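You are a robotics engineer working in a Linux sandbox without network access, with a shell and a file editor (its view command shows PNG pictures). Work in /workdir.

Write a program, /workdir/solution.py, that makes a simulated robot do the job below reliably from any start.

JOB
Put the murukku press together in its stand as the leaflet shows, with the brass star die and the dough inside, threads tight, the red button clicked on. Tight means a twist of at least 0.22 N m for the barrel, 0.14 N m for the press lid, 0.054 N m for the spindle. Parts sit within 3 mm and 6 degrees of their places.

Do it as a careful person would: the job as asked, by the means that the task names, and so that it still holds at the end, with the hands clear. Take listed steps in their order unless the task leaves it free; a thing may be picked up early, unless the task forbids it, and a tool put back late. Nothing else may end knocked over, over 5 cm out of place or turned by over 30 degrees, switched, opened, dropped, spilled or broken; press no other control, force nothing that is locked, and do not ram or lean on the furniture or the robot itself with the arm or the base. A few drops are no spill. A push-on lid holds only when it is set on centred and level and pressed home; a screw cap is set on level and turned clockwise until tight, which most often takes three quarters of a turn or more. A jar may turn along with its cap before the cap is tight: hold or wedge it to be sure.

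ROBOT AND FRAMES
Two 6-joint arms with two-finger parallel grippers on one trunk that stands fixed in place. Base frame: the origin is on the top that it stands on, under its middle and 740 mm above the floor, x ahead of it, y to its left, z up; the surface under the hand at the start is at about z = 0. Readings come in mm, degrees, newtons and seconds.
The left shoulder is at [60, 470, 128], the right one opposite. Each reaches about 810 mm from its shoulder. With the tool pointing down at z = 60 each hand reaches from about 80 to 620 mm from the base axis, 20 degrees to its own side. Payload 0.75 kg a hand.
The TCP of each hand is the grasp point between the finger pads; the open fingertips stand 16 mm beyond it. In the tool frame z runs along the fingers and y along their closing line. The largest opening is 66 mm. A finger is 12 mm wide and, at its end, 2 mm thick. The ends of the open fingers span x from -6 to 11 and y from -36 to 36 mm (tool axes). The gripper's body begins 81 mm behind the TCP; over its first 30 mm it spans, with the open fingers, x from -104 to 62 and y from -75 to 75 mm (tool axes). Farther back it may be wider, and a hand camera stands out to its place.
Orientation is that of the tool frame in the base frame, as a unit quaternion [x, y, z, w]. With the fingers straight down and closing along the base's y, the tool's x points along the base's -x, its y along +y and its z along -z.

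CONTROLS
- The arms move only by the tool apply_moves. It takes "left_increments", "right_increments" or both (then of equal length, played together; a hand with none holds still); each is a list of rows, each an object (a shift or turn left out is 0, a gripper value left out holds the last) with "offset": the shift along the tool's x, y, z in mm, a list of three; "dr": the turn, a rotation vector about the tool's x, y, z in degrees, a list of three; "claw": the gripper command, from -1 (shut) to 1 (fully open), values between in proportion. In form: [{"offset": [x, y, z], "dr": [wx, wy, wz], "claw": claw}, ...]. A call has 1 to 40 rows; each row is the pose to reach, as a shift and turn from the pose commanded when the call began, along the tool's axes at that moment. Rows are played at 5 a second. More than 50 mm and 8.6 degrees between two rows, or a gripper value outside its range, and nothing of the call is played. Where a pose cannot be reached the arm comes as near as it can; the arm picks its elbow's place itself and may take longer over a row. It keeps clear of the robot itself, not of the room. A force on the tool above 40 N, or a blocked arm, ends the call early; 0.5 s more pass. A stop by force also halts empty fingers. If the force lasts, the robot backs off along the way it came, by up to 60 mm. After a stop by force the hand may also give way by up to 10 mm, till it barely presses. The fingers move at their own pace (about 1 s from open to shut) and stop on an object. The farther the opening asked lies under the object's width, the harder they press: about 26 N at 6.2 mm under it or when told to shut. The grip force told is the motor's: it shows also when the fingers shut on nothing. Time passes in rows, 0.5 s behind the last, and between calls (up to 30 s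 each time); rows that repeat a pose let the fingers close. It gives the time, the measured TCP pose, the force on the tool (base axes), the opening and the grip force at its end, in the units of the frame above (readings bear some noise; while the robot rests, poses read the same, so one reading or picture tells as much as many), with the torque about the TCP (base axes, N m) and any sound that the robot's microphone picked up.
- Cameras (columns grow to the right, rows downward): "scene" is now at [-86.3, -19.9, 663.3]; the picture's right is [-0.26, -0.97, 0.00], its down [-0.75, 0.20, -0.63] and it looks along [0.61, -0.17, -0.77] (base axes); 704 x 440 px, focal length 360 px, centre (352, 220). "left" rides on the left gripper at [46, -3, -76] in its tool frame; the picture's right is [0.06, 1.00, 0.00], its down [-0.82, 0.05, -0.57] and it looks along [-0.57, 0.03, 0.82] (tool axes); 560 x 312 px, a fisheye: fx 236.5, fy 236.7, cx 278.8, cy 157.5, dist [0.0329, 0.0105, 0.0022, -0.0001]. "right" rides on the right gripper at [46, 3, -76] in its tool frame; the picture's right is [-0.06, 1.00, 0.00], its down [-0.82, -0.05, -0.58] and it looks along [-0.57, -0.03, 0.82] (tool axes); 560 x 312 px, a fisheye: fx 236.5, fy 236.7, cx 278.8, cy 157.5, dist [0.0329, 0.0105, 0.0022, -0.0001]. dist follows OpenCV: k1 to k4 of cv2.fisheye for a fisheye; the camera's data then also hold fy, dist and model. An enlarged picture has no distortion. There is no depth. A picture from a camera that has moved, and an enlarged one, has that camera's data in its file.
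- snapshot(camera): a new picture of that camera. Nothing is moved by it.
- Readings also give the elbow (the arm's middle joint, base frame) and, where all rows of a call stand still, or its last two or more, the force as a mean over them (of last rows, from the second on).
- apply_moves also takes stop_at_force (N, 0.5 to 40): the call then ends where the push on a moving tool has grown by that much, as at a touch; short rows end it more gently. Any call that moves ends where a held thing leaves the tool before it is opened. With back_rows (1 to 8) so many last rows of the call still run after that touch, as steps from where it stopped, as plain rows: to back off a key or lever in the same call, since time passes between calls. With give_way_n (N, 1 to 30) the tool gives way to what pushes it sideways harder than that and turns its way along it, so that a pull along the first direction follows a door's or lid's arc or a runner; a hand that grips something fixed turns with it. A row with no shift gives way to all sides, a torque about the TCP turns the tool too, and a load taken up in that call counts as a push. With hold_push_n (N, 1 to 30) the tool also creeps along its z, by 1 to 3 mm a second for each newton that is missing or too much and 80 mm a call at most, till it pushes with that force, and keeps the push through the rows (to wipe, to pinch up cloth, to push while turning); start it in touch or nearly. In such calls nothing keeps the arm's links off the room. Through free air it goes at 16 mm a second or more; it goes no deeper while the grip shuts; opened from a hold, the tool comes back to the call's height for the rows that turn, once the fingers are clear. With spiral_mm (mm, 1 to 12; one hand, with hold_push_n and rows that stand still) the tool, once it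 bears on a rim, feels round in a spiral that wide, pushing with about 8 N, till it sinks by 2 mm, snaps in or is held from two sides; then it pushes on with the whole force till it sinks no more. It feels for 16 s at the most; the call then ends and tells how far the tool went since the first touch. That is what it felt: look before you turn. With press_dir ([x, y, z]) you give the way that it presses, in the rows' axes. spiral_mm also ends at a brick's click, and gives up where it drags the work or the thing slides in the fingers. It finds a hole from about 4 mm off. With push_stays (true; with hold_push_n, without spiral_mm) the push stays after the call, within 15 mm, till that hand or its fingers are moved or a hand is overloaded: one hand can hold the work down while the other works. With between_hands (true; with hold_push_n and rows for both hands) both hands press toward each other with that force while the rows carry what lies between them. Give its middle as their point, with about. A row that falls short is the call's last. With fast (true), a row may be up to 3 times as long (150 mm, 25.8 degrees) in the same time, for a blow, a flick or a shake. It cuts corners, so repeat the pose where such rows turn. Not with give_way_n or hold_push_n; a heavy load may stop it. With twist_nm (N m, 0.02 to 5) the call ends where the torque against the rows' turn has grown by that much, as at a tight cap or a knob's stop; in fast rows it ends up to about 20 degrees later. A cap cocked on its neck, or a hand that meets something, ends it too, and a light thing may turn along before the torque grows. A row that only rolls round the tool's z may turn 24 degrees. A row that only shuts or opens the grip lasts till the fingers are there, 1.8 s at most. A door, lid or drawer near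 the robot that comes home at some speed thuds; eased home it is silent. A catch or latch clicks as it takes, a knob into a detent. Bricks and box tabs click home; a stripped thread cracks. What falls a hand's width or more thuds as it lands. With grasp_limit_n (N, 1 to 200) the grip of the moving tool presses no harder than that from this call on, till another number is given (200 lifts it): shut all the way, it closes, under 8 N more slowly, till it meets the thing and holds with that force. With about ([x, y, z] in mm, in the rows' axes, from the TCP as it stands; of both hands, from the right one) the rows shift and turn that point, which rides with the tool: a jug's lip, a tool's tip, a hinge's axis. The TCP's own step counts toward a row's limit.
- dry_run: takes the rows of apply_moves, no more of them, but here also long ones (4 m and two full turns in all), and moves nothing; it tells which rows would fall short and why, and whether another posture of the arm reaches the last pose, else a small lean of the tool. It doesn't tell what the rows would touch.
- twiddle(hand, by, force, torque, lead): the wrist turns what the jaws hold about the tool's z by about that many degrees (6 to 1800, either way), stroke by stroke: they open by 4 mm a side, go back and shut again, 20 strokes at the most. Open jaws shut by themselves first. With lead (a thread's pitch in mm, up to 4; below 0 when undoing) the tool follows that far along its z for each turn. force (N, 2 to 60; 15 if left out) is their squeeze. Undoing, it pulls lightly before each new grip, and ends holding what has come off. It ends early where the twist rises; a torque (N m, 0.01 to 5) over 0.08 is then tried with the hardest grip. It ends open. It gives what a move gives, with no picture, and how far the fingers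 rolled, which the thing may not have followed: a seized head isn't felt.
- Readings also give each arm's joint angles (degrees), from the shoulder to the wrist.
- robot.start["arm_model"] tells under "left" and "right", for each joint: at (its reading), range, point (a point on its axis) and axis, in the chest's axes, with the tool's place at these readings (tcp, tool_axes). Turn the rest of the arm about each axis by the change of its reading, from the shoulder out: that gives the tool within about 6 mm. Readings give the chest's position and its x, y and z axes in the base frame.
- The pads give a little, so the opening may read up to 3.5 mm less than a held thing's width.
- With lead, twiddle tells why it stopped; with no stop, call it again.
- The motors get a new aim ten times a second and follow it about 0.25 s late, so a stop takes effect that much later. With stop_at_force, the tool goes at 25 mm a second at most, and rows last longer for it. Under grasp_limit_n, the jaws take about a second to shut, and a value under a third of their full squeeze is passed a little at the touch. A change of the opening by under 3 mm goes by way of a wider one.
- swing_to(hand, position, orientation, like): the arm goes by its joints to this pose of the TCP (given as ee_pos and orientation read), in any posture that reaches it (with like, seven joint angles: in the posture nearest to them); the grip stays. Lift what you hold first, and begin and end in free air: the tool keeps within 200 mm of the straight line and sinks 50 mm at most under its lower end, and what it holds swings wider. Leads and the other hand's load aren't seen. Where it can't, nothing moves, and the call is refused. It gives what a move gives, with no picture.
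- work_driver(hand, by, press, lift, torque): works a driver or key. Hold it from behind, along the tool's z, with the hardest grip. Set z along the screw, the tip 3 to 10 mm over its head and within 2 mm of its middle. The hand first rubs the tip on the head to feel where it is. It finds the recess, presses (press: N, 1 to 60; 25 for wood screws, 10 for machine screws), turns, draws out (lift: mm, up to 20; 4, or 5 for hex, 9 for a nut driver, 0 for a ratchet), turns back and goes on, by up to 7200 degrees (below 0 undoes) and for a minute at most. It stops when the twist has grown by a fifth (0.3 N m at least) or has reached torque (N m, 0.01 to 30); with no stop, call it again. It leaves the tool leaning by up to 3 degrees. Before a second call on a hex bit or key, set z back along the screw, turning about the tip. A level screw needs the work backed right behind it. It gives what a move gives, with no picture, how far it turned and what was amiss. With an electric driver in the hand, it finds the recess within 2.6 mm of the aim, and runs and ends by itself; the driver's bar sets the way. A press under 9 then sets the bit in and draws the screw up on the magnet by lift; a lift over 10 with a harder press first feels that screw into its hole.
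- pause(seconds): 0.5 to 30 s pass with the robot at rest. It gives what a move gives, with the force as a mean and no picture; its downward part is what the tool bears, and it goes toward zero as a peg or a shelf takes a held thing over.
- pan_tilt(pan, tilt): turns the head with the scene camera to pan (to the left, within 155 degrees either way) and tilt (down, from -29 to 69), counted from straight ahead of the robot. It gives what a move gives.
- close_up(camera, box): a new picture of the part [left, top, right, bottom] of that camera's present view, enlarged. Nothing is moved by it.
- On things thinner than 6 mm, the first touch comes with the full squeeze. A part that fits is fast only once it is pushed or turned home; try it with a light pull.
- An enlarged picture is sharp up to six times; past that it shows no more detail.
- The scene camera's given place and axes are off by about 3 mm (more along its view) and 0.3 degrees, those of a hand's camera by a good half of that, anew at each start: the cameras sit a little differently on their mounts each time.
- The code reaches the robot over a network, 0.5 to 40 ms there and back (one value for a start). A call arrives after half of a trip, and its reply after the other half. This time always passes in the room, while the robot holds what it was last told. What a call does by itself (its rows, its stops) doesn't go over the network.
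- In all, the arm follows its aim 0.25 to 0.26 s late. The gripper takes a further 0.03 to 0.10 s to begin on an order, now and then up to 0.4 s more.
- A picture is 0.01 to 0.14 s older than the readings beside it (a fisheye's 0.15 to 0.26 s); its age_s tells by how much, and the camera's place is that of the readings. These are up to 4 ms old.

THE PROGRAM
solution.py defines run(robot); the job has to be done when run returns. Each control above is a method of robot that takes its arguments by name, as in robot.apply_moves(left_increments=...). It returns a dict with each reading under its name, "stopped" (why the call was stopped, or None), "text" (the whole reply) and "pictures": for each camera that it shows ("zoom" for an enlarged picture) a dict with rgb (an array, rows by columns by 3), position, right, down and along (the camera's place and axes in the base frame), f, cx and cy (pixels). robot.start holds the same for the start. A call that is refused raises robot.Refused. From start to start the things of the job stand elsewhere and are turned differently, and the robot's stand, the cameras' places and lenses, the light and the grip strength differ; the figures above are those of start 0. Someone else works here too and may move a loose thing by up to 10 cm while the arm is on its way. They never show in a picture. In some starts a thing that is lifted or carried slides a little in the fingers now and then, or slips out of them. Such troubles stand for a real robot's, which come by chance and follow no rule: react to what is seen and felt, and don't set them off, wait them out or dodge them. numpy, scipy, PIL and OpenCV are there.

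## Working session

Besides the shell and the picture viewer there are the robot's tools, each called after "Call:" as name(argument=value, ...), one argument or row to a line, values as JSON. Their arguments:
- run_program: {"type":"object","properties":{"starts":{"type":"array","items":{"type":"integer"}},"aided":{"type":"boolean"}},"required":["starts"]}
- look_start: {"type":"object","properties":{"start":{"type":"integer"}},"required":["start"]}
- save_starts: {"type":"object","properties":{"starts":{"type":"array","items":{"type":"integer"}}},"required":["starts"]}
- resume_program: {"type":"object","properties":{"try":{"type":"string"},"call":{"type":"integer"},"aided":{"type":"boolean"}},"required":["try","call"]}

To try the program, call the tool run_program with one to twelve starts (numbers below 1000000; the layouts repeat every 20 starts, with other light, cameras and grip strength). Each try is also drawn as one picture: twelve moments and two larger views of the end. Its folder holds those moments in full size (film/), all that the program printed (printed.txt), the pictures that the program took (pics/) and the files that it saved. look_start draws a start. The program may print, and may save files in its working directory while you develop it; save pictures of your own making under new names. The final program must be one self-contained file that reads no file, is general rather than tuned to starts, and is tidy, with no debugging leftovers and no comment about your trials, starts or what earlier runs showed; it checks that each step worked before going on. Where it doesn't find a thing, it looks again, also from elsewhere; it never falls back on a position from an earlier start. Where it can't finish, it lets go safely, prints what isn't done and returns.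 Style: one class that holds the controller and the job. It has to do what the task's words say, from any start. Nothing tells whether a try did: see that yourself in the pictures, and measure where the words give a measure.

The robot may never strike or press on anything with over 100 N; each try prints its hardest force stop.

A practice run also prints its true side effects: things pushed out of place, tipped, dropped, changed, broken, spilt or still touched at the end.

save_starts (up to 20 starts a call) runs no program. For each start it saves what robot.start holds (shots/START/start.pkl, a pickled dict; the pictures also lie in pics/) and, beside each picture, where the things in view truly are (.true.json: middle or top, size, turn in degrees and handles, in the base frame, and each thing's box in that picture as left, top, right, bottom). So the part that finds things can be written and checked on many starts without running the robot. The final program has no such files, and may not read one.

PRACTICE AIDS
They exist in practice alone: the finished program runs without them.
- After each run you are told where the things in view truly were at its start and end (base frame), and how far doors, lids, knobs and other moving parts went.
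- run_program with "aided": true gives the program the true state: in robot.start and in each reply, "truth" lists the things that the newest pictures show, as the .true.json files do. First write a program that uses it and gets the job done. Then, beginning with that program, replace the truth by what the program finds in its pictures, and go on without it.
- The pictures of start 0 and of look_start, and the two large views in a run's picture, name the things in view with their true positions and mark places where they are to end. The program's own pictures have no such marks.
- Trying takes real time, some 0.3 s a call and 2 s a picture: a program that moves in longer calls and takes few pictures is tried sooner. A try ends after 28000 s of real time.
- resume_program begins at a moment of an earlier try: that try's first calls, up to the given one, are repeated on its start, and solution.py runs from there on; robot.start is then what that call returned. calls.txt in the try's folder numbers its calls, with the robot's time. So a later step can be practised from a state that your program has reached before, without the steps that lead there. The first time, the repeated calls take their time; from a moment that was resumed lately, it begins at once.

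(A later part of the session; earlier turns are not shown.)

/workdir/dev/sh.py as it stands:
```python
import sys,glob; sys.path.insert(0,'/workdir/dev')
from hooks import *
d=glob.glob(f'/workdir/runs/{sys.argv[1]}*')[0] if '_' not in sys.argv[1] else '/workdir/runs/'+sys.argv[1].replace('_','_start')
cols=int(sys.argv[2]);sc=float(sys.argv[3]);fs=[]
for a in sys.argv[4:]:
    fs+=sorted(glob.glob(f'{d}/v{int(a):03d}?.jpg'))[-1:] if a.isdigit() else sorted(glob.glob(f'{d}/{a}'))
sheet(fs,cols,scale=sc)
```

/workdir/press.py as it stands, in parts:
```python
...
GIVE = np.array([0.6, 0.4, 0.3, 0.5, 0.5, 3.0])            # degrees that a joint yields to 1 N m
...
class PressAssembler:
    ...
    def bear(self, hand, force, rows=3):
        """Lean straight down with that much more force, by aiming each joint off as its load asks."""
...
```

```bash
cd /workdir; for r in 16 17; do grep -v -E "^(aligned|   >|CHECK)" runs/018_start$r/log.txt | sed -E 's/tilt //' | cut -c1-220; done; grep -i -E "click|crack|thud|sound|hear" runs/018_*/replies.txt | head
```

```text
PLAN crank 0.23 right [ 39.   3. 107.   0.  61.  -1.] pitch 10
took c18 t30 F[-1.3, -0.8, -4.7] Mz0.01 w2.0 [354.0 -271.2 41.6] 0.9,1.0 yaw -89 crank:T[361.0, -302.0] z[12.0, 59.0] y-80 t0
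PLAN crank 0.14 right [40. 16. 89. -0. 65.  0.] pitch 10
took c24 t28 F[-1.0, -0.4, -5.2] Mz-0.03 w19.1 [417.3 -328.7 44.8] 0.3,0.1 yaw -20 crank:T[448.0, -344.0] z[44.0, 92.0] y-29 t1
over c47 t46 F[3.5, 4.0, -1.7] Mz-0.11 w19.1 [414.7 -169.4 109.7] -0.2,0.3 yaw 20 crank:T[448.0, -156.0] z[104.0, 158.0] y20 t5
[416.0 -168.9 12.0] 0.0,-0.0 yaw -89 T[416.0, -169.0] z[11.0, 107.0] y-90 t3
to86 c51 t50 F[0.0, 0.4, 9.4] Mz-0.1 w19.1 [415.8 -168.6 102.5] 0.5,0.3 yaw 20 crank:T[451.0, -154.0] z[96.0, 148.0] y20 t4 spindle:T[417.0, -168.0] z[11.0, 107.0] y-89 t5
to80 c54 t52 F[-1.1, -1.6, 15.2] Mz0.03 w19.1 [417.0 -168.0 101.0] 4.4,5.8 yaw 20 crank:T[454.0, -152.0] z[89.0, 144.0] y19 t5 spindle:T[418.0, -168.0] z[11.0, 107.0] y-89 t5
to74 c57 t55 F[-6.3, -3.7, 16.4] Mz-0.04 w19.1 [415.5 -169.6 99.1] 4.3,5.8 yaw 20 crank:T[454.0, -152.0] z[89.0, 144.0] y19 t5 spindle:T[418.0, -168.0] z[11.0, 107.0] y-89 t6
bear c60 t57 F[-4.8, -3.1, 19.2] Mz-0.08 w19.1 [414.8 -170.3 99.6] 5.0,6.5 yaw 20 crank:T[454.0, -152.0] z[89.0, 144.0] y19 t5 spindle:T[418.0, -168.0] z[11.0, 107.0] y-89 t6
bear c63 t59 F[-6.3, -5.4, 23.1] Mz-0.09 w19.1 [414.4 -170.6 99.8] 5.5,6.8 yaw 20 crank:T[455.0, -152.0] z[88.0, 144.0] y19 t6 spindle:T[418.0, -168.0] z[11.0, 107.0] y-89 t6
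done c67 t63 F[-0.5, -0.8, -4.7] Mz0.08 w26.8 [418.6 -168.5 133.2] -16.8,-17.9 yaw 50 crank:T[454.0, -152.0] z[70.0, 143.0] y23 t19
PLAN button 0.63 right [40. 16. 88.  0. 66. -0.] pitch 10
took c81 t77 F[0.6, 0.0, -4.4] Mz0.07 w16.4 [303.1 -297.5 44.1] 0.0,0.1 yaw 104 button:T[304.0, -297.0] z[45.0, 61.0] y104 t1
over c97 t92 F[8.4, 6.8, 0.3] Mz0.0 w16.4 [416.0 -168.6 109.6] -0.7,-0.1 yaw 110 button:T[419.0, -169.0] z[110.0, 127.0] y110 t1
on c100 t94 F[-2.0, -0.6, 4.6] Mz-0.09 w16.4 [415.6 -169.0 103.8] -0.3,-0.2 yaw 110 button:T[419.0, -170.0] z[104.0, 120.0] y110 t1 spindle:T[417.0, -170.0] z[11.0, 107.0] y-94 t4
[-0.2  0.3  0.1  0.  -0.  -0.1] [0.01, -0.08, -0.09]
bear c103 t98 F[-0.9, 0.3, 7.0] Mz-0.09 w16.4 [415.9 -170.3 101.0] -0.0,0.1 yaw 110 button:T[419.0, -171.0] z[102.0, 118.0] y110 t0
[ 0.1  0.3  0.6  0.1 -0.2  0.2] [0.03, 0.11, -0.07]
bear c106 t100 F[0.9, 3.0, 7.6] Mz-0.07 w16.4 [413.7 -171.2 95.1] 0.6,0.4 yaw 110 button:T[417.0, -171.0] z[96.0, 112.0] y110 t1
[-0.   0.  -0.1  0.   0.1 -0. ] [0.14, 0.07, -0.09]
bear c109 t102 F[-0.6, 0.0, 11.7] Mz-0.09 w16.4 [413.5 -171.4 95.1] 0.8,0.5 yaw 110 button:T[417.0, -172.0] z[96.0, 112.0] y110 t1
[-0.  -0.   0.   0.2  0.1 -0.1] [0.24, -0.08, -0.09]
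bear c112 t104 F[-2.4, -0.2, 11.9] Mz-0.09 w16.4 [413.1 -171.4 95.0] 0.9,0.4 yaw 110 button:T[416.0, -171.0] z[96.0, 112.0] y110 t1
[ 0.   0.1 -0.1 -0.  -0.1 -0. ] [0.08, 0.1, -0.03]
bear c115 t107 F[0.2, 0.3, 17.8] Mz-0.03 w16.4 [413.9 -170.8 95.0] 0.8,0.4 yaw 110 button:T[417.0, -171.0] z[96.0, 112.0] y110 t1
[-0.  -0.   0.1  0.1 -0.1 -0.1] [0.15, -0.04, -0.11]
bear c118 t109 F[1.1, 0.9, 18.5] Mz-0.11 w16.4 [413.7 -170.5 95.0] 0.9,0.2 yaw 110 button:T[417.0, -171.0] z[96.0, 112.0] y110 t1
[ 0.   0.   0.  -0.2 -0.1  0.1] [0.1, 0.16, -0.02]
bear c121 t111 F[0.1, 0.7, 21.5] Mz-0.02 w16.4 [414.1 -170.7 95.0] 0.7,0.3 yaw 110 button:T[417.0, -171.0] z[96.0, 112.0] y110 t2
[-0.   0.  -0.1  0.   0.1 -0. ] [0.23, 0.07, -0.12]
bear c124 t114 F[-2.5, -1.4, 22.5] Mz-0.12 w16.4 [414.0 -170.9 95.0] 0.8,0.3 yaw 110 button:T[417.0, -171.0] z[96.0, 112.0] y110 t2
eased c127 t116 F[-1.1, 0.2, -6.4] Mz-0.07 w16.4 [416.4 -168.6 110.1] 1.3,1.1 yaw 110 button:T[419.0, -170.0] z[110.0, 127.0] y110 t2
done c130 t118 F[-1.5, -0.7, -5.0] Mz-0.1 w24.5 [415.6 -170.2 156.5] -9.0,-6.6 yaw 40 button:T[420.0, -168.0] z[96.0, 113.0] y109 t4
runs/018_start17/replies.txt:heard: snap
```

```bash
cd /workdir; grep -n -B22 "heard" runs/018_start17/replies.txt | grep -E "apply_moves|pause|heard"; cut -c1-175 runs/018_start16/looks.txt | tail -5; sed -n 3,24p runs/018_start17/looks.txt | cut -c1-185; python dev/sh.py 018_17 4 .7 3 5 9 10 13 15 16 17
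```

```text
1184-104 apply_moves {'right_increments': 3} time: 99.0
1205:heard: snap
  look#1 l None dH [-2.   2.5  9.8] 3.3d  rest 0.95  
  look#2 r None dH [-2.  -2.4  8.2] 3.9d  rest 0.84  
  look#3 r crank dH [-3.1 -2.  -6.5] 0.6d crank:0.84/613 rest 0.84 [358.4 -267.0 11.9] tilt 0.0,0.0 yaw -89 T[360.0, -300.0] z[12.0, 59.0] y-89 t0
  look#4 r crank dH [-0.3 -2.7  3. ] 0.9d crank:0.95/448 rest 0.00 [358.4 -267.0 11.9] tilt 0.0,0.0 yaw -89 T[360.0, -300.0] z[12.0, 59.0] y-89 t0
  look#5 r crank dH [-0.8  0.6 -2.7] 0.4d crank:0.92/436 rest 0.00 [358.4 -267.0 11.9] tilt 0.0,0.0 yaw -89 T[360.0, -300.0] z[12.0, 59.0] y-89 t0
  look#3 r crank dH [1.1 0.6 0.7] 0.3d crank:0.86/698 rest 0.95 [419.1 -327.9 12.0] tilt 0.0,-0.0 yaw -20 T[449.0, -338.0] z[12.0, 59.0] y-20 t0
  look#4 r crank dH [ 0.7 -0.  -1.7] 0.4d crank:1.00/439 rest 0.00 [419.1 -327.9 12.0] tilt 0.0,-0.0 yaw -20 T[449.0, -338.0] z[12.0, 59.0] y-20 t0
  look#5 r crank dH [-0.   0.3 -0.7] 0.3d crank:1.00/429 rest 0.00 [419.1 -327.9 12.0] tilt 0.0,-0.0 yaw -20 T[449.0, -338.0] z[12.0, 59.0] y-20 t0
  look#6 r crank dH [ 0.1 -0.2 -0.2] 0.1d crank:1.00/434 rest 0.00 [419.1 -327.9 12.0] tilt 0.0,-0.0 yaw -20 T[449.0, -338.0] z[12.0, 59.0] y-20 t0
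  look#7 r crank dH [-0.   0.3 -0.2] 0.0d crank:1.00/433 rest 0.00 [419.1 -327.9 12.0] tilt 0.0,-0.0 yaw -20 T[449.0, -338.0] z[12.0, 59.0] y-20 t0
  look#8 r crank dH [-0.2 -0.3 -0.1] 0.1d crank:1.00/429 rest 0.00 [419.1 -327.9 12.0] tilt 0.0,-0.0 yaw -20 T[449.0, -338.0] z[12.0, 59.0] y-20 t0
  look#9 r spindle dH [1.6 0.7 2.2] 0.4d spindle:0.91/484 crank:0.86/396 rest 0.90 held [415.7 -169.2 133.9] tilt 4.9,1.6 yaw 12 T[450.0, -161.0] z[129.0, 176.0] y11 t0
  look#10 r spindle dH [-1.4 -0.5  0.5] 0.2d spindle:0.99/338 crank:1.00/246 rest 0.97 held [413.7 -170.6 109.7] tilt 0.4,0.1 yaw 19 T[446.0, -159.0] z[104.0, 158.0] y19 t5
  look#11 r spindle dH [-1.8 -0.4 -0.2] 0.2d spindle:0.99/335 crank:1.00/249 rest 0.97 held [413.7 -170.7 108.8] tilt -0.5,0.6 yaw 20 T[448.0, -157.0] z[104.0, 158.0] y20 t5
  look#12 r spindle dH [ 0.4 -0.1  0.7] 0.2d spindle:0.79/349 crank:0.99/248 rest 0.98 held [414.7 -169.4 109.7] tilt -0.2,0.3 yaw 20 T[448.0, -156.0] z[103.0, 158.0] y20 t5
  look#13 r spindle dH [ 0.   0.  -0.2] 0.1d spindle:0.99/341 crank:1.00/246 rest 0.94 held [414.7 -169.5 109.6] tilt -0.3,0.3 yaw 20 T[448.0, -156.0] z[104.0, 158.0] y20 t5
  look#14 r spindle dH [-0.8 -0.2  0.3] 0.1d spindle:0.76/315 crank:0.99/245 rest 0.96 held [415.8 -168.6 102.5] tilt 0.5,0.3 yaw 20 T[450.0, -155.0] z[96.0, 150.0] y20 t5
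  look#15 r spindle dH [-0.5  0.1  0.1] 0.1d spindle:0.69/330 crank:0.99/246 rest 0.98 held [417.0 -168.0 101.0] tilt 4.4,5.8 yaw 20 T[454.0, -152.0] z[89.0, 144.0] y19 t5
  look#16 r spindle dH [-2.  -0.7 -1.3] 0.4d spindle:0.93/337 crank:0.94/238 rest 0.40 held [415.5 -169.6 99.1] tilt 4.3,5.8 yaw 20 T[454.0, -152.0] z[89.0, 144.0] y19 t5
  look#17 r spindle dH [-0.1  0.  -0. ] 0.3d spindle:0.92/358 crank:0.99/222 rest 0.53 held [414.8 -170.3 99.6] tilt 5.0,6.5 yaw 20 T[454.0, -152.0] z[89.0, 144.0] y19 t5
  look#18 r spindle dH [-0.1 -0.1  0.1] 0.3d spindle:0.93/360 crank:1.00/219 rest 0.75 held [414.4 -170.6 99.8] tilt 5.5,6.8 yaw 20 T[455.0, -152.0] z[88.0, 144.0] y19 t6
  look#19 r crank dH [-0.3  1.   1.8] 0.4d crank:0.52/536 rest 0.73 [416.0 -168.9 84.0] tilt 0.0,-0.0 yaw 20 T[453.0, -151.0] z[70.0, 143.0] y25 t19
  look#20 r button dH [-0.5  0.3  0.6] 0.3d button:0.98/301 rest 0.74 [304.6 -295.5 12.0] tilt -0.0,0.0 yaw 104 T[306.0, -295.0] z[12.0, 28.0] y104 t0
  look#21 r button dH [-0.   0.6  1.2] 0.2d button:1.00/246 rest 0.00 [304.6 -295.5 12.0] tilt -0.0,0.0 yaw 104 T[306.0, -295.0] z[12.0, 28.0] y104 t0
  look#22 r button dH [-0.1  0.6 -1.1] 0.1d button:1.00/260 rest 0.00 [304.6 -295.5 12.0] tilt -0.0,0.0 yaw 104 T[306.0, -295.0] z[12.0, 28.0] y104 t0
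  look#23 r button dH [ 0.6  0.3 -0.4] 0.2d button:1.00/246 rest 0.00 [304.6 -295.5 12.0] tilt -0.0,0.0 yaw 104 T[306.0, -295.0] z[12.0, 28.0] y104 t0
  look#24 r spindle dH [-0.9 -0.1  1.7] 0.4d spindle:0.50/387 button:0.98/221 rest 0.70 held [417.6 -169.9 126.2] tilt 2.2,0.1 yaw 110 T[420.0, -170.0] z[126.0, 142.0] y110 t1
```

View /workdir/tmp/a.png

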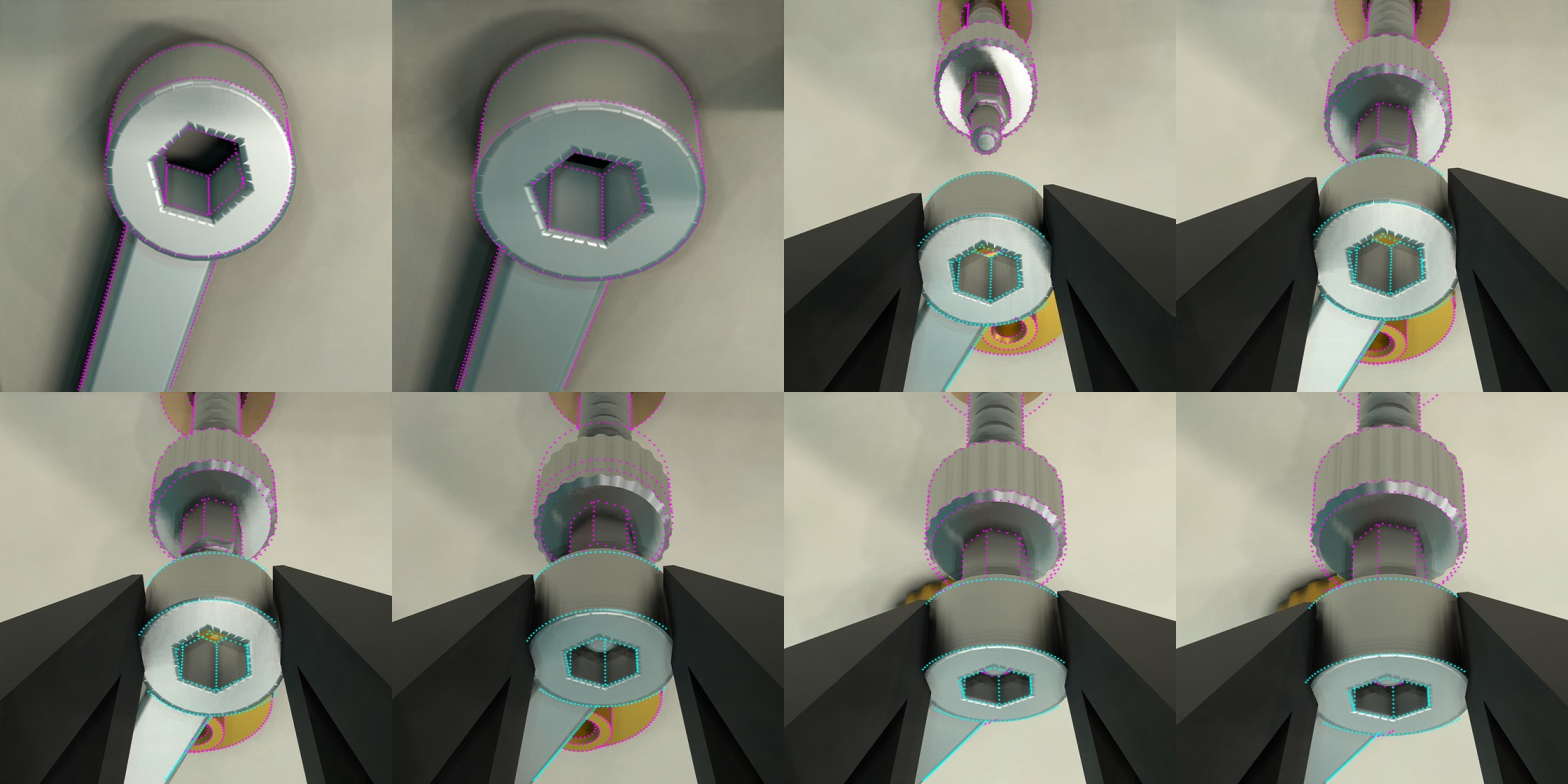

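```bash
cd /workdir
python -c "
import sys; sys.path.insert(0,'dev')
from hooks import *
im=Image.open('runs/017_start17/film.png');print(im.size)
w,h=im.size;im.crop((0,int(h*.55),w,h)).save('tmp/a.png')
Image.open('tmp/h_barrel.png').save('tmp/b.png')"; ls runs/006_start1/pics | head -40; cat runs/006_start1/solution.py
```

```text
(1280, 1000)
000_left.json
000_left.png
000_right.json
000_right.png
000_scene.json
000_scene.png
003_left.json
003_left.png
004_zoom.json
004_zoom.png
005_right.json
005_right.png
006_zoom.json
006_zoom.png
010_left.json
010_left.png
011_right.json
011_right.png
014_left.json
014_left.png
015_zoom.json
015_zoom.png
016_right.json
016_right.png
017_zoom.json
017_zoom.png
021_left.json
021_left.png
022_right.json
022_right.png
024_scene.json
024_scene.png
026_scene.json
026_scene.png
import sys; sys.path.insert(0,'/workdir/dev')
from kin import *
import pickle,time
def run(robot):
    t00=time.time();print(time.strftime('%X'))
    log=[]
    rep=robot.start
    cmd={h:T(DOWN,rep[h+'_ee_pos']) for h in SG}
    def go(G,**k):
        R={h:rows(cmd[h],G[h],**k) for h in G};n=max(len(r) for r in R.values())
        r=robot.apply_moves(**{h+'_increments':R[h]+[R[h][-1]]*(n-len(R[h])+3) for h in G})
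        cmd.update(G)
        if r['stopped']: print(r['text'])
        return r
    G={'left':T(toolR(-30),(300,260,190)),'right':T(toolR(30),(300,-200,190))}
    for c in(1,0.3,-0.3,-1):
        r=go(G,claw=c);r=robot.pause(seconds=1)
        for h in G:
            log.append((h,r,robot.snapshot(camera=h)['pictures'][h]))
            if c in(1,-0.3):log.append((h,r,robot.close_up(camera=h,box=[150,80,410,240])['pictures']['zoom']))
    for G in [{'left':T(toolR(-90,45),(260,150,300)),'right':T(toolR(0,0),(260,-150,300))},{'left':T(toolR(-90,0),(260,150,300)),'right':T(toolR(90,80),(260,-150,300))}]:
        r=go(G,claw=1)
        log.append(('scene',r,robot.snapshot(camera='scene')['pictures']['scene']))
    pickle.dump(log,open('log.pkl','wb'));print(time.strftime('%X'))
```

View /workdir/tmp/a.png

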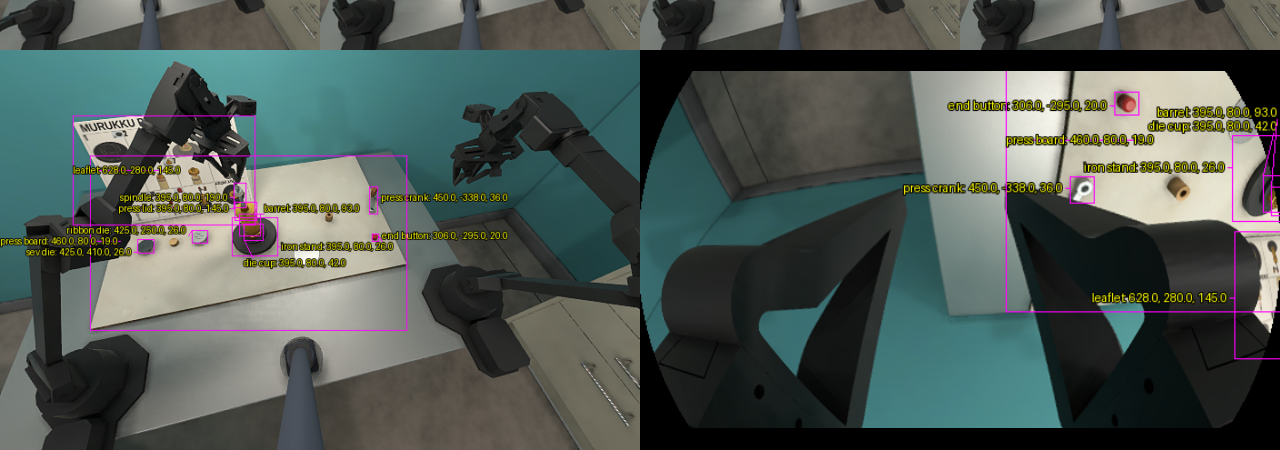

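```bash
cd /workdir && ls && wc -l press.py dev/*.py
```

```text
__pycache__
dev
pics
press.py
runs
shots
solution.py
start0
tmp
  892 press.py
   34 dev/exp_to_spindle.py
  176 dev/hooks.py
   42 dev/kin.py
   12 dev/plot.py
    7 dev/sh.py
   17 dev/shapes.py
   26 dev/util.py
  211 dev/vis.py
 1417 total
```

```bash
cd /workdir && sed -n 1,420p press.py
```

```text
"""Assemble the murukku press: model-based vision, closed-loop placing, checked steps.

Lengths are in mm, poses are 4 x 4 matrices in the base frame. A part's own frame has its
origin in the middle of its foot and z along its axis.
"""
from functools import lru_cache
from types import SimpleNamespace

import cv2
import numpy as np
from scipy.linalg import block_diag
from scipy.spatial import ConvexHull
from scipy.spatial.transform import Rotation

# ---------------------------------------------------------------- poses

UP = np.array([0.0, 0.0, 1.0])


def shift(x=0.0, y=0.0, z=0.0):
    pose = np.eye(4)
    pose[:3, 3] = x, y, z
    return pose


def turn(axis, degrees):
    c, s = np.cos(np.radians(degrees)), np.sin(np.radians(degrees))
    i, j = (axis + 1) % 3, (axis + 2) % 3
    pose = np.eye(4)
    pose[i, i], pose[i, j], pose[j, i], pose[j, j] = c, -s, s, c
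    return pose


def inv(pose):
    out = np.eye(4)
    out[:3, :3] = pose[:3, :3].T
    out[:3, 3] = -pose[:3, :3].T @ pose[:3, 3]
    return out


def carry(pose, points):
    return points @ pose[:3, :3].T + pose[:3, 3]


def to_vector(pose):
    return np.r_[pose[:3, 3], cv2.Rodrigues(np.ascontiguousarray(pose[:3, :3]))[0].ravel()]


def from_vector(vector):
    pose = shift(*vector[:3])
    pose[:3, :3] = cv2.Rodrigues(np.array(vector[3:], float))[0]
    return pose


def between(a, b, share):
    return a @ from_vector(to_vector(inv(a) @ b) * share)


def apart(a, b):
    """Distance (mm) and angle (degrees) between two poses."""
    step = to_vector(inv(a) @ b)
    return np.linalg.norm(step[:3]), np.degrees(np.linalg.norm(step[3:]))


def yaw_of(pose):
    return np.degrees(np.arctan2(pose[1, 0] - pose[0, 1], pose[0, 0] + pose[1, 1]))


def tilt_of(pose):
    return np.degrees(np.arccos(np.clip(pose[2, 2], -1, 1)))


def wrap(degrees, period=360.0):
    return (degrees + period / 2) % period - period / 2


def pointing(heading, pitch):
    """Fingers down, leaning forward by pitch along heading, with the camera trailing."""
    return turn(2, heading) @ turn(1, 180 - pitch)


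# ---------------------------------------------------------------- the arms

SIDE = {"left": -1, "right": 1}
JOINT_LOW = np.array([-170, -100, 24, -150, 14, -168.0])
JOINT_HIGH = np.array([170, 66, 172, 150, 122, 168.0])
STICTION = np.array([0.26, 0.7, 0.35, 0.13, 0.12, 0.25])   # degrees of aim that friction swallows
LASTING = np.array([0.9, 0.9, 1.0, 2.5, 2.5, 3.0, 6, 6, 6])          # how far the joints (degrees) and the
PASSING = np.array([0.15, 0.15, 0.2, 0.4, 0.4, 0.4, 0.8, 0.8, 0.8])  # shoulder (mm) lie off their readings
GIVE = np.array([0.6, 0.4, 0.3, 0.5, 0.5, 3.0])            # degrees that a joint yields to 1 N m
LEVER = np.array([9.0, 9.0, 7.0, 3.0, 3.5, 0.6])           # mm at the fingers for a degree


def shoulder(hand):
    return np.array([60.0, -470.0 * SIDE[hand], 128.0])


def link_frames(hand, joints):
    """The frames of the six joints and, last, of the tool."""
    side, frames = SIDE[hand], [shift(*shoulder(hand))]
    links = (((0, 0, 0), 2, side), ((0, 0, 0), 1, 1), ((59.55, 0, 300), 1, 1),
             ((0, 0, 200), 2, side), ((0, 0, 100), 1, 1), ((0, 0, 199.75), 2, side))
    for (offset, axis, sense), angle in zip(links, joints):
        frames.append(frames[-1] @ shift(*offset) @ turn(axis, sense * angle))
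    return frames[1:]


def tool_pose(hand, joints):
    return link_frames(hand, joints)[-1]


def joints_for(hand, pose):
    """Elbow-up joint angles for a tool pose; beyond reach the elbow comes out straight."""
    side, upper, fore = SIDE[hand], np.hypot(59.55, 300), 300.0
    crook = np.arctan2(59.55, 300)
    x, y, z = pose[:3, 3] - 199.75 * pose[:3, 2] - shoulder(hand)
    bend = np.arccos(np.clip((x * x + y * y + z * z - upper ** 2 - fore ** 2) / (2 * upper * fore), -1, 1))
    lift = np.arctan2(np.hypot(x, y), z) - np.arctan2(fore * np.sin(bend), upper + fore * np.cos(bend)) - crook
    waist = np.arctan2(y, x)
    wrist = (turn(2, np.degrees(waist)) @ turn(1, np.degrees(lift + bend + crook)))[:3, :3].T @ pose[:3, :3]
    return np.degrees([side * waist, lift, bend + crook, side * np.arctan2(wrist[1, 2], wrist[0, 2]),
                       np.arccos(np.clip(wrist[2, 2], -1, 1)), side * np.arctan2(wrist[2, 1], -wrist[2, 0])])


# ---------------------------------------------------------------- shapes

def cone(radius, z0, z1, top=None, x=0.0, hole=False):
    top = radius if top is None else top
    rim = np.exp(2j * np.pi * np.arange(20) / 20)
    corners = [(x + r * c.real, r * c.imag, z) for r, z in ((radius, z0), (top, z1)) for c in rim]
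    return SimpleNamespace(planes=None, rims=((radius, z0), (top, z1)), x=x, hole=hole, corners=np.array(corners))


def hull(corners, hole=False):
    corners = np.array(corners, float)
    solid = ConvexHull(corners)
    creases = [corners[np.delete(face, k)] for i, face in enumerate(solid.simplices)
               for k, j in enumerate(solid.neighbors[i])
               if j > i and solid.equations[i, :3] @ solid.equations[j, :3] < 0.97]
    return SimpleNamespace(planes=np.unique(solid.equations.round(4), axis=0), creases=creases,
                           hole=hole, corners=corners)


def hexagon(flats, z0, z1, top=None, hole=False):
    rim = np.exp(1j * np.radians(30 + 60 * np.arange(6))) / np.sqrt(3)
    return hull([(c.real, c.imag, z) for width, z in ((flats, z0), (top or flats, z1)) for c in width * rim], hole)


def box(xs, ys, zs):
    return hull([(x, y, z) for x in xs for y in ys for z in zs])


@lru_cache(maxsize=128)
def fingers(opening):
    corners = ((-1.5, 0, 16.7), (8.4, 0, 16.7), (-1.5, 1.7, 16.7), (8.4, 1.7, 16.7), (-24, 6.3, -45), (21, 6.3, -45),
               (-18, 30, -45), (22, 32, -42), (26, 6, -62), (26, 34, -62), (-24, 6, -81), (-24, 34, -81),
               (20, 6, -81), (20, 34, -81))
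    return [hull([(x, side * (y + opening / 2), z) for x, y, z in corners]) for side in (1, -1)]


def finger_outline(opening):
    """The straight edges of the fingers that their own camera sees against the background."""
    lines = (((8.0, 0, 16.85), (-1.0, 0, 16.85)), ((-2.5, 0.24, 14.4), (-24.04, 6.28, -45)),
             ((8.8, 2.45, 15.0), (14.9, 16.8, -16.3)))
    creases = [(np.array(line) + [0, opening / 2, 0]) * [1, side, 1] for line in lines for side in (1, -1)]
    return [SimpleNamespace(planes=np.array([[0, 0, 0, 1e3]]), creases=creases, hole=False,
                            corners=np.vstack(creases))]


PALM = [box((-22, 20), (-75, 75), (-115, -81)), box((36, 62), (-12, 12), (-96, -72)),
        box((-106, -20), (-25, 25), (-145, -83)), box((-28, 28), (-30, 30), (-225, -111))]
FOREARM = box((-32, 32), (-36, 36), (-200, 125))
DIE = [cone(23.5, 0, 3)]
SHAPES = {
    "board": [box((-200, 330), (-440, 440), (-12, 0))],
    "leaflet": [hull([(x, y, z) for y in (-210, 210) for x, z in ((-96, 0), (96, 0), (96, 265), (85, 265))])],
    "mat": [cone(40, 0, 2)],
    "holder": [cone(12.5, 0, 25), cone(6.5, 0, 25, hole=True)],
    "stand": [cone(70, 0, 15), cone(70, 15, 18, 67), cone(39, 18, 26), cone(39, 26, 28, 37),
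              hexagon(55, 18, 28, hole=True)],
    "sev die": DIE,
    "ribbon die": DIE,
    "cup": [hexagon(54, 0, 22.8), hexagon(54, 22.8, 24, 51.6), cone(24.4, 22.8, 24, 25.6, hole=True),
            cone(24.4, 13, 22.8, hole=True), cone(18.4, 0, 13, hole=True)],
    "star die": DIE,
    "barrel": [cone(24, 0.5, 94.3), cone(24, 94.3, 95, 23.3), cone(22, 0, 95, hole=True)],
    "dough": [cone(19, 2.5, 57.5)],
    "piston": [cone(20.5, 0.5, 10), cone(20.5, 10, 11, 19.5), cone(8, 11, 30.7), cone(8, 30.7, 32, 6.7)],
    "lid": [cone(28.4, 0.5, 14, 28.1), cone(11, 14, 28), cone(5.5, 26.3, 28, 7, hole=True), cone(5.5, 9, 26.3, hole=True)],
    "spindle": [cone(5, 0, 60), cone(11.1, 60, 70.8), cone(11.1, 70.8, 71.8, 10.1), hexagon(9, 71.8, 82.5),
                cone(3, 82.5, 93), cone(3, 93, 94, 2)],
    "crank": [cone(11, 0.3, 10.2), box((10, 70), (-6, 6), (3, 7)), cone(5, 9, 19.5, 9.9, x=64), cone(9.9, 19.5, 32, 11.5, x=64),
              cone(11.5, 32, 40.5, 10.6, x=64), cone(10.6, 40.5, 47, 7, x=64), hexagon(9.6, 0, 10.2, hole=True)],
    "button": [cone(9, 0, 12.8), cone(9, 12.8, 16, 6)],
}


def inside(shape, points, grow=0.0):
    filled = np.zeros(points.shape[:-1], bool)
    for solid in shape:
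        margin = -grow if solid.hole else grow
        if solid.planes is not None:
            hit = (points @ solid.planes[:, :3].T + solid.planes[:, 3]).max(-1) < margin
        else:
            (r0, z0), (r1, z1) = solid.rims
            z = points[..., 2]
            radius = r0 + (r1 - r0) * np.clip((z - z0) / (z1 - z0), 0, 1)
            ends = abs(margin) if solid.hole else max(margin, 0.0)
            hit = (z > z0 - ends) & (z < z1 + ends) & (np.hypot(points[..., 0] - solid.x, points[..., 1]) < radius + margin)
        filled = filled & ~hit if solid.hole else filled | hit
    return filled


def corners_of(shape):
    return np.vstack([solid.corners for solid in shape if not solid.hole])


def edge_points(shape, eye, step):
    """Points, with their directions, on the creases of a shape and on its limbs as seen from eye."""
    points, directions, done = [np.zeros((0, 3))], [np.zeros((0, 3))], set()

    def add_line(a, b):
        length = np.linalg.norm(b - a)
        count = int(length / step)
        points.append(a + np.outer((np.arange(count) + 0.5) / max(count, 1), b - a))
        directions.append(np.tile((b - a) / length, (count, 1)))

    for solid in shape:
        if solid.planes is not None:
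            for a, b in solid.creases:
                add_line(a, b)
            continue
        for radius, z in solid.rims:
            if (radius, z, solid.x) not in done:
                done.add((radius, z, solid.x))
                count = max(12, int(2 * np.pi * radius / step))
                rim = np.exp(2j * np.pi * np.arange(count) / count)
                points.append(np.c_[solid.x + radius * rim.real, radius * rim.imag, np.full(count, z)])
                directions.append(np.c_[-rim.imag, rim.real, np.zeros(count)])
        (r0, z0), (r1, z1) = solid.rims
        toward = complex(eye[0] - solid.x, eye[1])
        cosine = (r0 + (r1 - r0) * (eye[2] - z0) / (z1 - z0)) / (abs(toward) + 1e-9)
        if not solid.hole and abs(cosine) < 1:
            for c in np.exp(1j * (np.angle(toward) + np.array([1, -1]) * np.arccos(cosine))):
                add_line(*[np.array([solid.x + r * c.real, r * c.imag, z]) for r, z in solid.rims])
    return np.vstack(points), np.vstack(directions)


def hidden(points, eye, shape, pose, grow):
    """Which points a shape hides from the eye."""
    local = carry(inv(pose), points)
    sight = carry(inv(pose), eye) - local
    length = np.linalg.norm(sight, axis=1)
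    sight = sight / length[:, None] + 1e-12
    corners, pad = corners_of(shape), max(grow, 0.0)
    a, b = (corners.min(0) - pad - local) / sight, (corners.max(0) + pad - local) / sight
    enter, leave = np.maximum(np.minimum(a, b).max(1), 0.5), np.minimum(np.maximum(a, b).min(1), length)
    crossing = np.flatnonzero(leave > enter)
    out = np.zeros(len(points), bool)
    if len(crossing):
        along = enter[crossing, None] + np.outer((leave - enter)[crossing], np.linspace(0, 1, 32) ** 1.4)
        out[crossing] = inside(shape, local[crossing, None] + along[..., None] * sight[crossing, None], grow).any(1)
    return out


def skin(shape, step):
    """Points all over the outside of a shape, for clearance checks."""
    solids = [solid for solid in shape if not solid.hole]
    return np.vstack([edge_points(solids, np.array(eye), step)[0] for eye in ((1e4, 0, 0), (0, 1e4, 0))])


WRAPS = {name: hull(corners_of(shape)) for name, shape in SHAPES.items()}
SKINS = {name: skin(shape, 30.0 if name in ("board", "leaflet") else 7.0) for name, shape in SHAPES.items()}


# ---------------------------------------------------------------- pictures

def camera_pose(picture):
    u, _, v = np.linalg.svd(np.c_[picture["right"], picture["down"], picture["along"]])
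    pose = shift(*picture["position"])
    pose[:3, :3] = u @ v
    return pose


def project(picture, camera, points):
    camera = camera.astype(points.dtype)
    local = (points - camera[:3, 3]) @ camera[:3, :3]
    if picture.get("dist") is None:
        plane = local[..., :2] / np.maximum(local[..., 2:], 1e-3)
    else:
        off_axis = np.maximum(np.hypot(local[..., 0], local[..., 1]), 1e-9)
        angle = np.arctan2(off_axis, local[..., 2])
        bent = angle * np.polyval(np.array([*picture["dist"][::-1], 1], points.dtype), angle ** 2)
        plane = local[..., :2] * (bent / off_axis)[..., None]
    return plane * [picture["f"], picture.get("fy") or picture["f"]] + [picture["cx"] - 0.5, picture["cy"] - 0.5]


def sight_lines(picture, camera, pixels):
    plane = (np.asarray(pixels, float) - [picture["cx"] - 0.5, picture["cy"] - 0.5]) / picture["f"]
    bent = np.maximum(np.linalg.norm(plane, axis=-1, keepdims=True), 1e-9)
    if picture.get("dist") is None:
        angle = np.arctan(bent)
    else:
        angle = bent
        for _ in range(8):
            angle = bent / np.polyval([*picture["dist"][::-1], 1.0], angle ** 2)
    return np.concatenate([plane * np.sin(angle) / bent, np.cos(angle)], -1) @ camera[:3, :3].T


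def at_height(picture, camera, pixels, z):
    lines = sight_lines(picture, camera, pixels)
    return camera[:3, 3] + lines * (z - camera[2, 3]) / np.minimum(lines[..., 2:], -1e-3)


def in_view(picture, pixels):
    height, width = picture["rgb"].shape[:2]
    seen = (pixels > 3).all(-1) & (pixels[..., 0] < width - 4) & (pixels[..., 1] < height - 4)
    if picture.get("dist") is not None:
        seen &= np.linalg.norm(pixels - [picture["cx"], picture["cy"]], axis=-1) < 1.12 * picture["f"]
    return seen


def visible_edges(picture, camera, shape, pose, screens=(), spacing=4.0):
    """The edge points of a shape that a picture should show; screens are (shape, pose, margin)."""
    eye = camera[:3, 3]
    step = np.clip(spacing * np.linalg.norm(eye - pose[:3, 3]) / picture["f"], 0.6, 10.0)
    points, directions = edge_points(shape, carry(inv(pose), eye), step)
    points, directions = carry(pose, points), directions @ pose[:3, :3].T
    keep = in_view(picture, project(picture, camera, points))
    for screen in [(shape, pose, -0.15), *screens]:
        points, directions = points[keep], directions[keep]
        keep = ~hidden(points, eye, *screen) if len(points) else np.zeros(0, bool)
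    return points[keep], directions[keep]


def smooth(picture):
    if "smooth" not in picture:
        picture["smooth"] = cv2.GaussianBlur(16 * np.sqrt(picture["rgb"].astype(np.float32) + 8), (0, 0), 0.7)
    return picture["smooth"]


def edge_normals(picture, camera, points, directions):
    pixels = project(picture, camera, points)
    along = project(picture, camera, points + 0.1 * directions) - pixels
    along /= np.linalg.norm(along, axis=1, keepdims=True) + 1e-12
    return pixels, np.c_[-along[:, 1], along[:, 0]]


def nearest_edges(picture, pixels, normals, reach):
    """Offset along each normal to the likeliest edge within reach pixels, and that edge's strength."""
    steps = np.arange(-np.ceil(reach) - 2, np.ceil(reach) + 3)
    profile = 0
    for side in (-1.5, 0.0, 1.5):
        grid = ((pixels + side * normals[:, ::-1] * [1, -1])[:, None] + steps[:, None] * normals[:, None]).astype(np.float32)
        profile = profile + cv2.remap(smooth(picture), grid, None, cv2.INTER_LINEAR, borderMode=cv2.BORDER_REPLICATE) / 3
    slope = np.linalg.norm(profile[:, 2:] - profile[:, :-2], axis=2) / 2
    before, here, after, steps = slope[:, :-2], slope[:, 1:-1], slope[:, 2:], steps[2:-2]
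    merit = np.sqrt(np.minimum(here, 40)) * np.exp(-0.5 * (steps / (0.7 * reach)) ** 2)
    merit *= (here > before) & (here >= after) & (here > 2.0)
    best = np.arange(len(pixels)), merit.argmax(1)
    offset = steps[best[1]] + 0.5 * (before - after)[best] / np.minimum((before - 2 * here + after)[best], -1e-6)
    found = merit[best] > 0
    return offset * found, here[best] * found


def edge_support(picture, pixels, normals, spread):
    """How well the picture bears out edges of these normals, give or take spread pixels (0 to 1 each)."""
    shrink = max(1.0, spread / 3)
    key = "support", round(spread)
    if key not in picture:
        small = cv2.resize(smooth(picture), None, fx=1 / shrink, fy=1 / shrink, interpolation=cv2.INTER_AREA)
        dx, dy = cv2.Sobel(small, -1, 1, 0, scale=1 / 8), cv2.Sobel(small, -1, 0, 1, scale=1 / 8)
        xx, xy, yy = (dx * dx).sum(2), (dx * dy).sum(2), (dy * dy).sum(2)
        power = [np.sqrt(np.abs(xx * c.real ** 2 + 2 * xy * c.real * c.imag + yy * c.imag ** 2))
                 for c in np.exp(1j * np.pi * np.arange(8) / 8).tolist()]
        maps = []
        for k in range(8):
            clear = np.maximum(power[k] - 1.2 * power[k - 4], 0)
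            clear = clear / (clear + 5)
            maps.append(cv2.GaussianBlur(cv2.dilate(clear, np.ones((3, 3), np.uint8)) if spread > 2 else clear, (0, 0), 0.8))
        picture[key] = np.array(maps), shrink
    maps, shrink = picture[key]
    sector = np.round(np.arctan2(normals[..., 1], normals[..., 0]) * 8 / np.pi).astype(int) % 8
    at = ((pixels + 0.5) / shrink).astype(int)
    return maps[sector, np.clip(at[..., 1], 0, maps.shape[1] - 1), np.clip(at[..., 0], 0, maps.shape[2] - 1)]


def leeway(mm, degrees):
    """Root of a pose's covariance, from standard deviations along and about its axes."""
    return np.diag(np.r_[np.broadcast_to(mm, 3), np.radians(np.broadcast_to(degrees, 3))] + 1e-6)


def unknown(pose, mm=0.0, degrees=0.0):
    """A pose to be fitted, with how far it may be off along and about its own axes."""
    return SimpleNamespace(pose=pose.copy(), prior=pose.copy(), spread=leeway(mm, degrees), doubt=None)


def surprise(link):
    """How far a fitted pose lies from its prior, in standard deviations."""
    return np.linalg.solve(link.spread, to_vector(inv(link.prior) @ link.pose))


def product(chain):
    pose = np.eye(4)
    for link in chain:
        pose = pose @ getattr(link, "pose", link)
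    return pose


def fit_edges(pictures, eye, bodies, screens, reaches):
    """Fit the unknown links in the chains of the eye and the bodies to the edges in the pictures.

    bodies maps names to (shape, chain), screens lists (shape, chain, margin) that only hide things,
    reaches gives the search width in mm for each round. Returns for each body the share of its
    edge points that were met and their number.
    """
    chains = [eye] + [chain for _, chain in bodies.values()]
    links = list({id(link): link for chain in chains for link in chain if hasattr(link, "pose")}.values())
    column = {id(link): 6 * k for k, link in enumerate(links)}
    spread = block_diag(*[link.spread for link in links])
```

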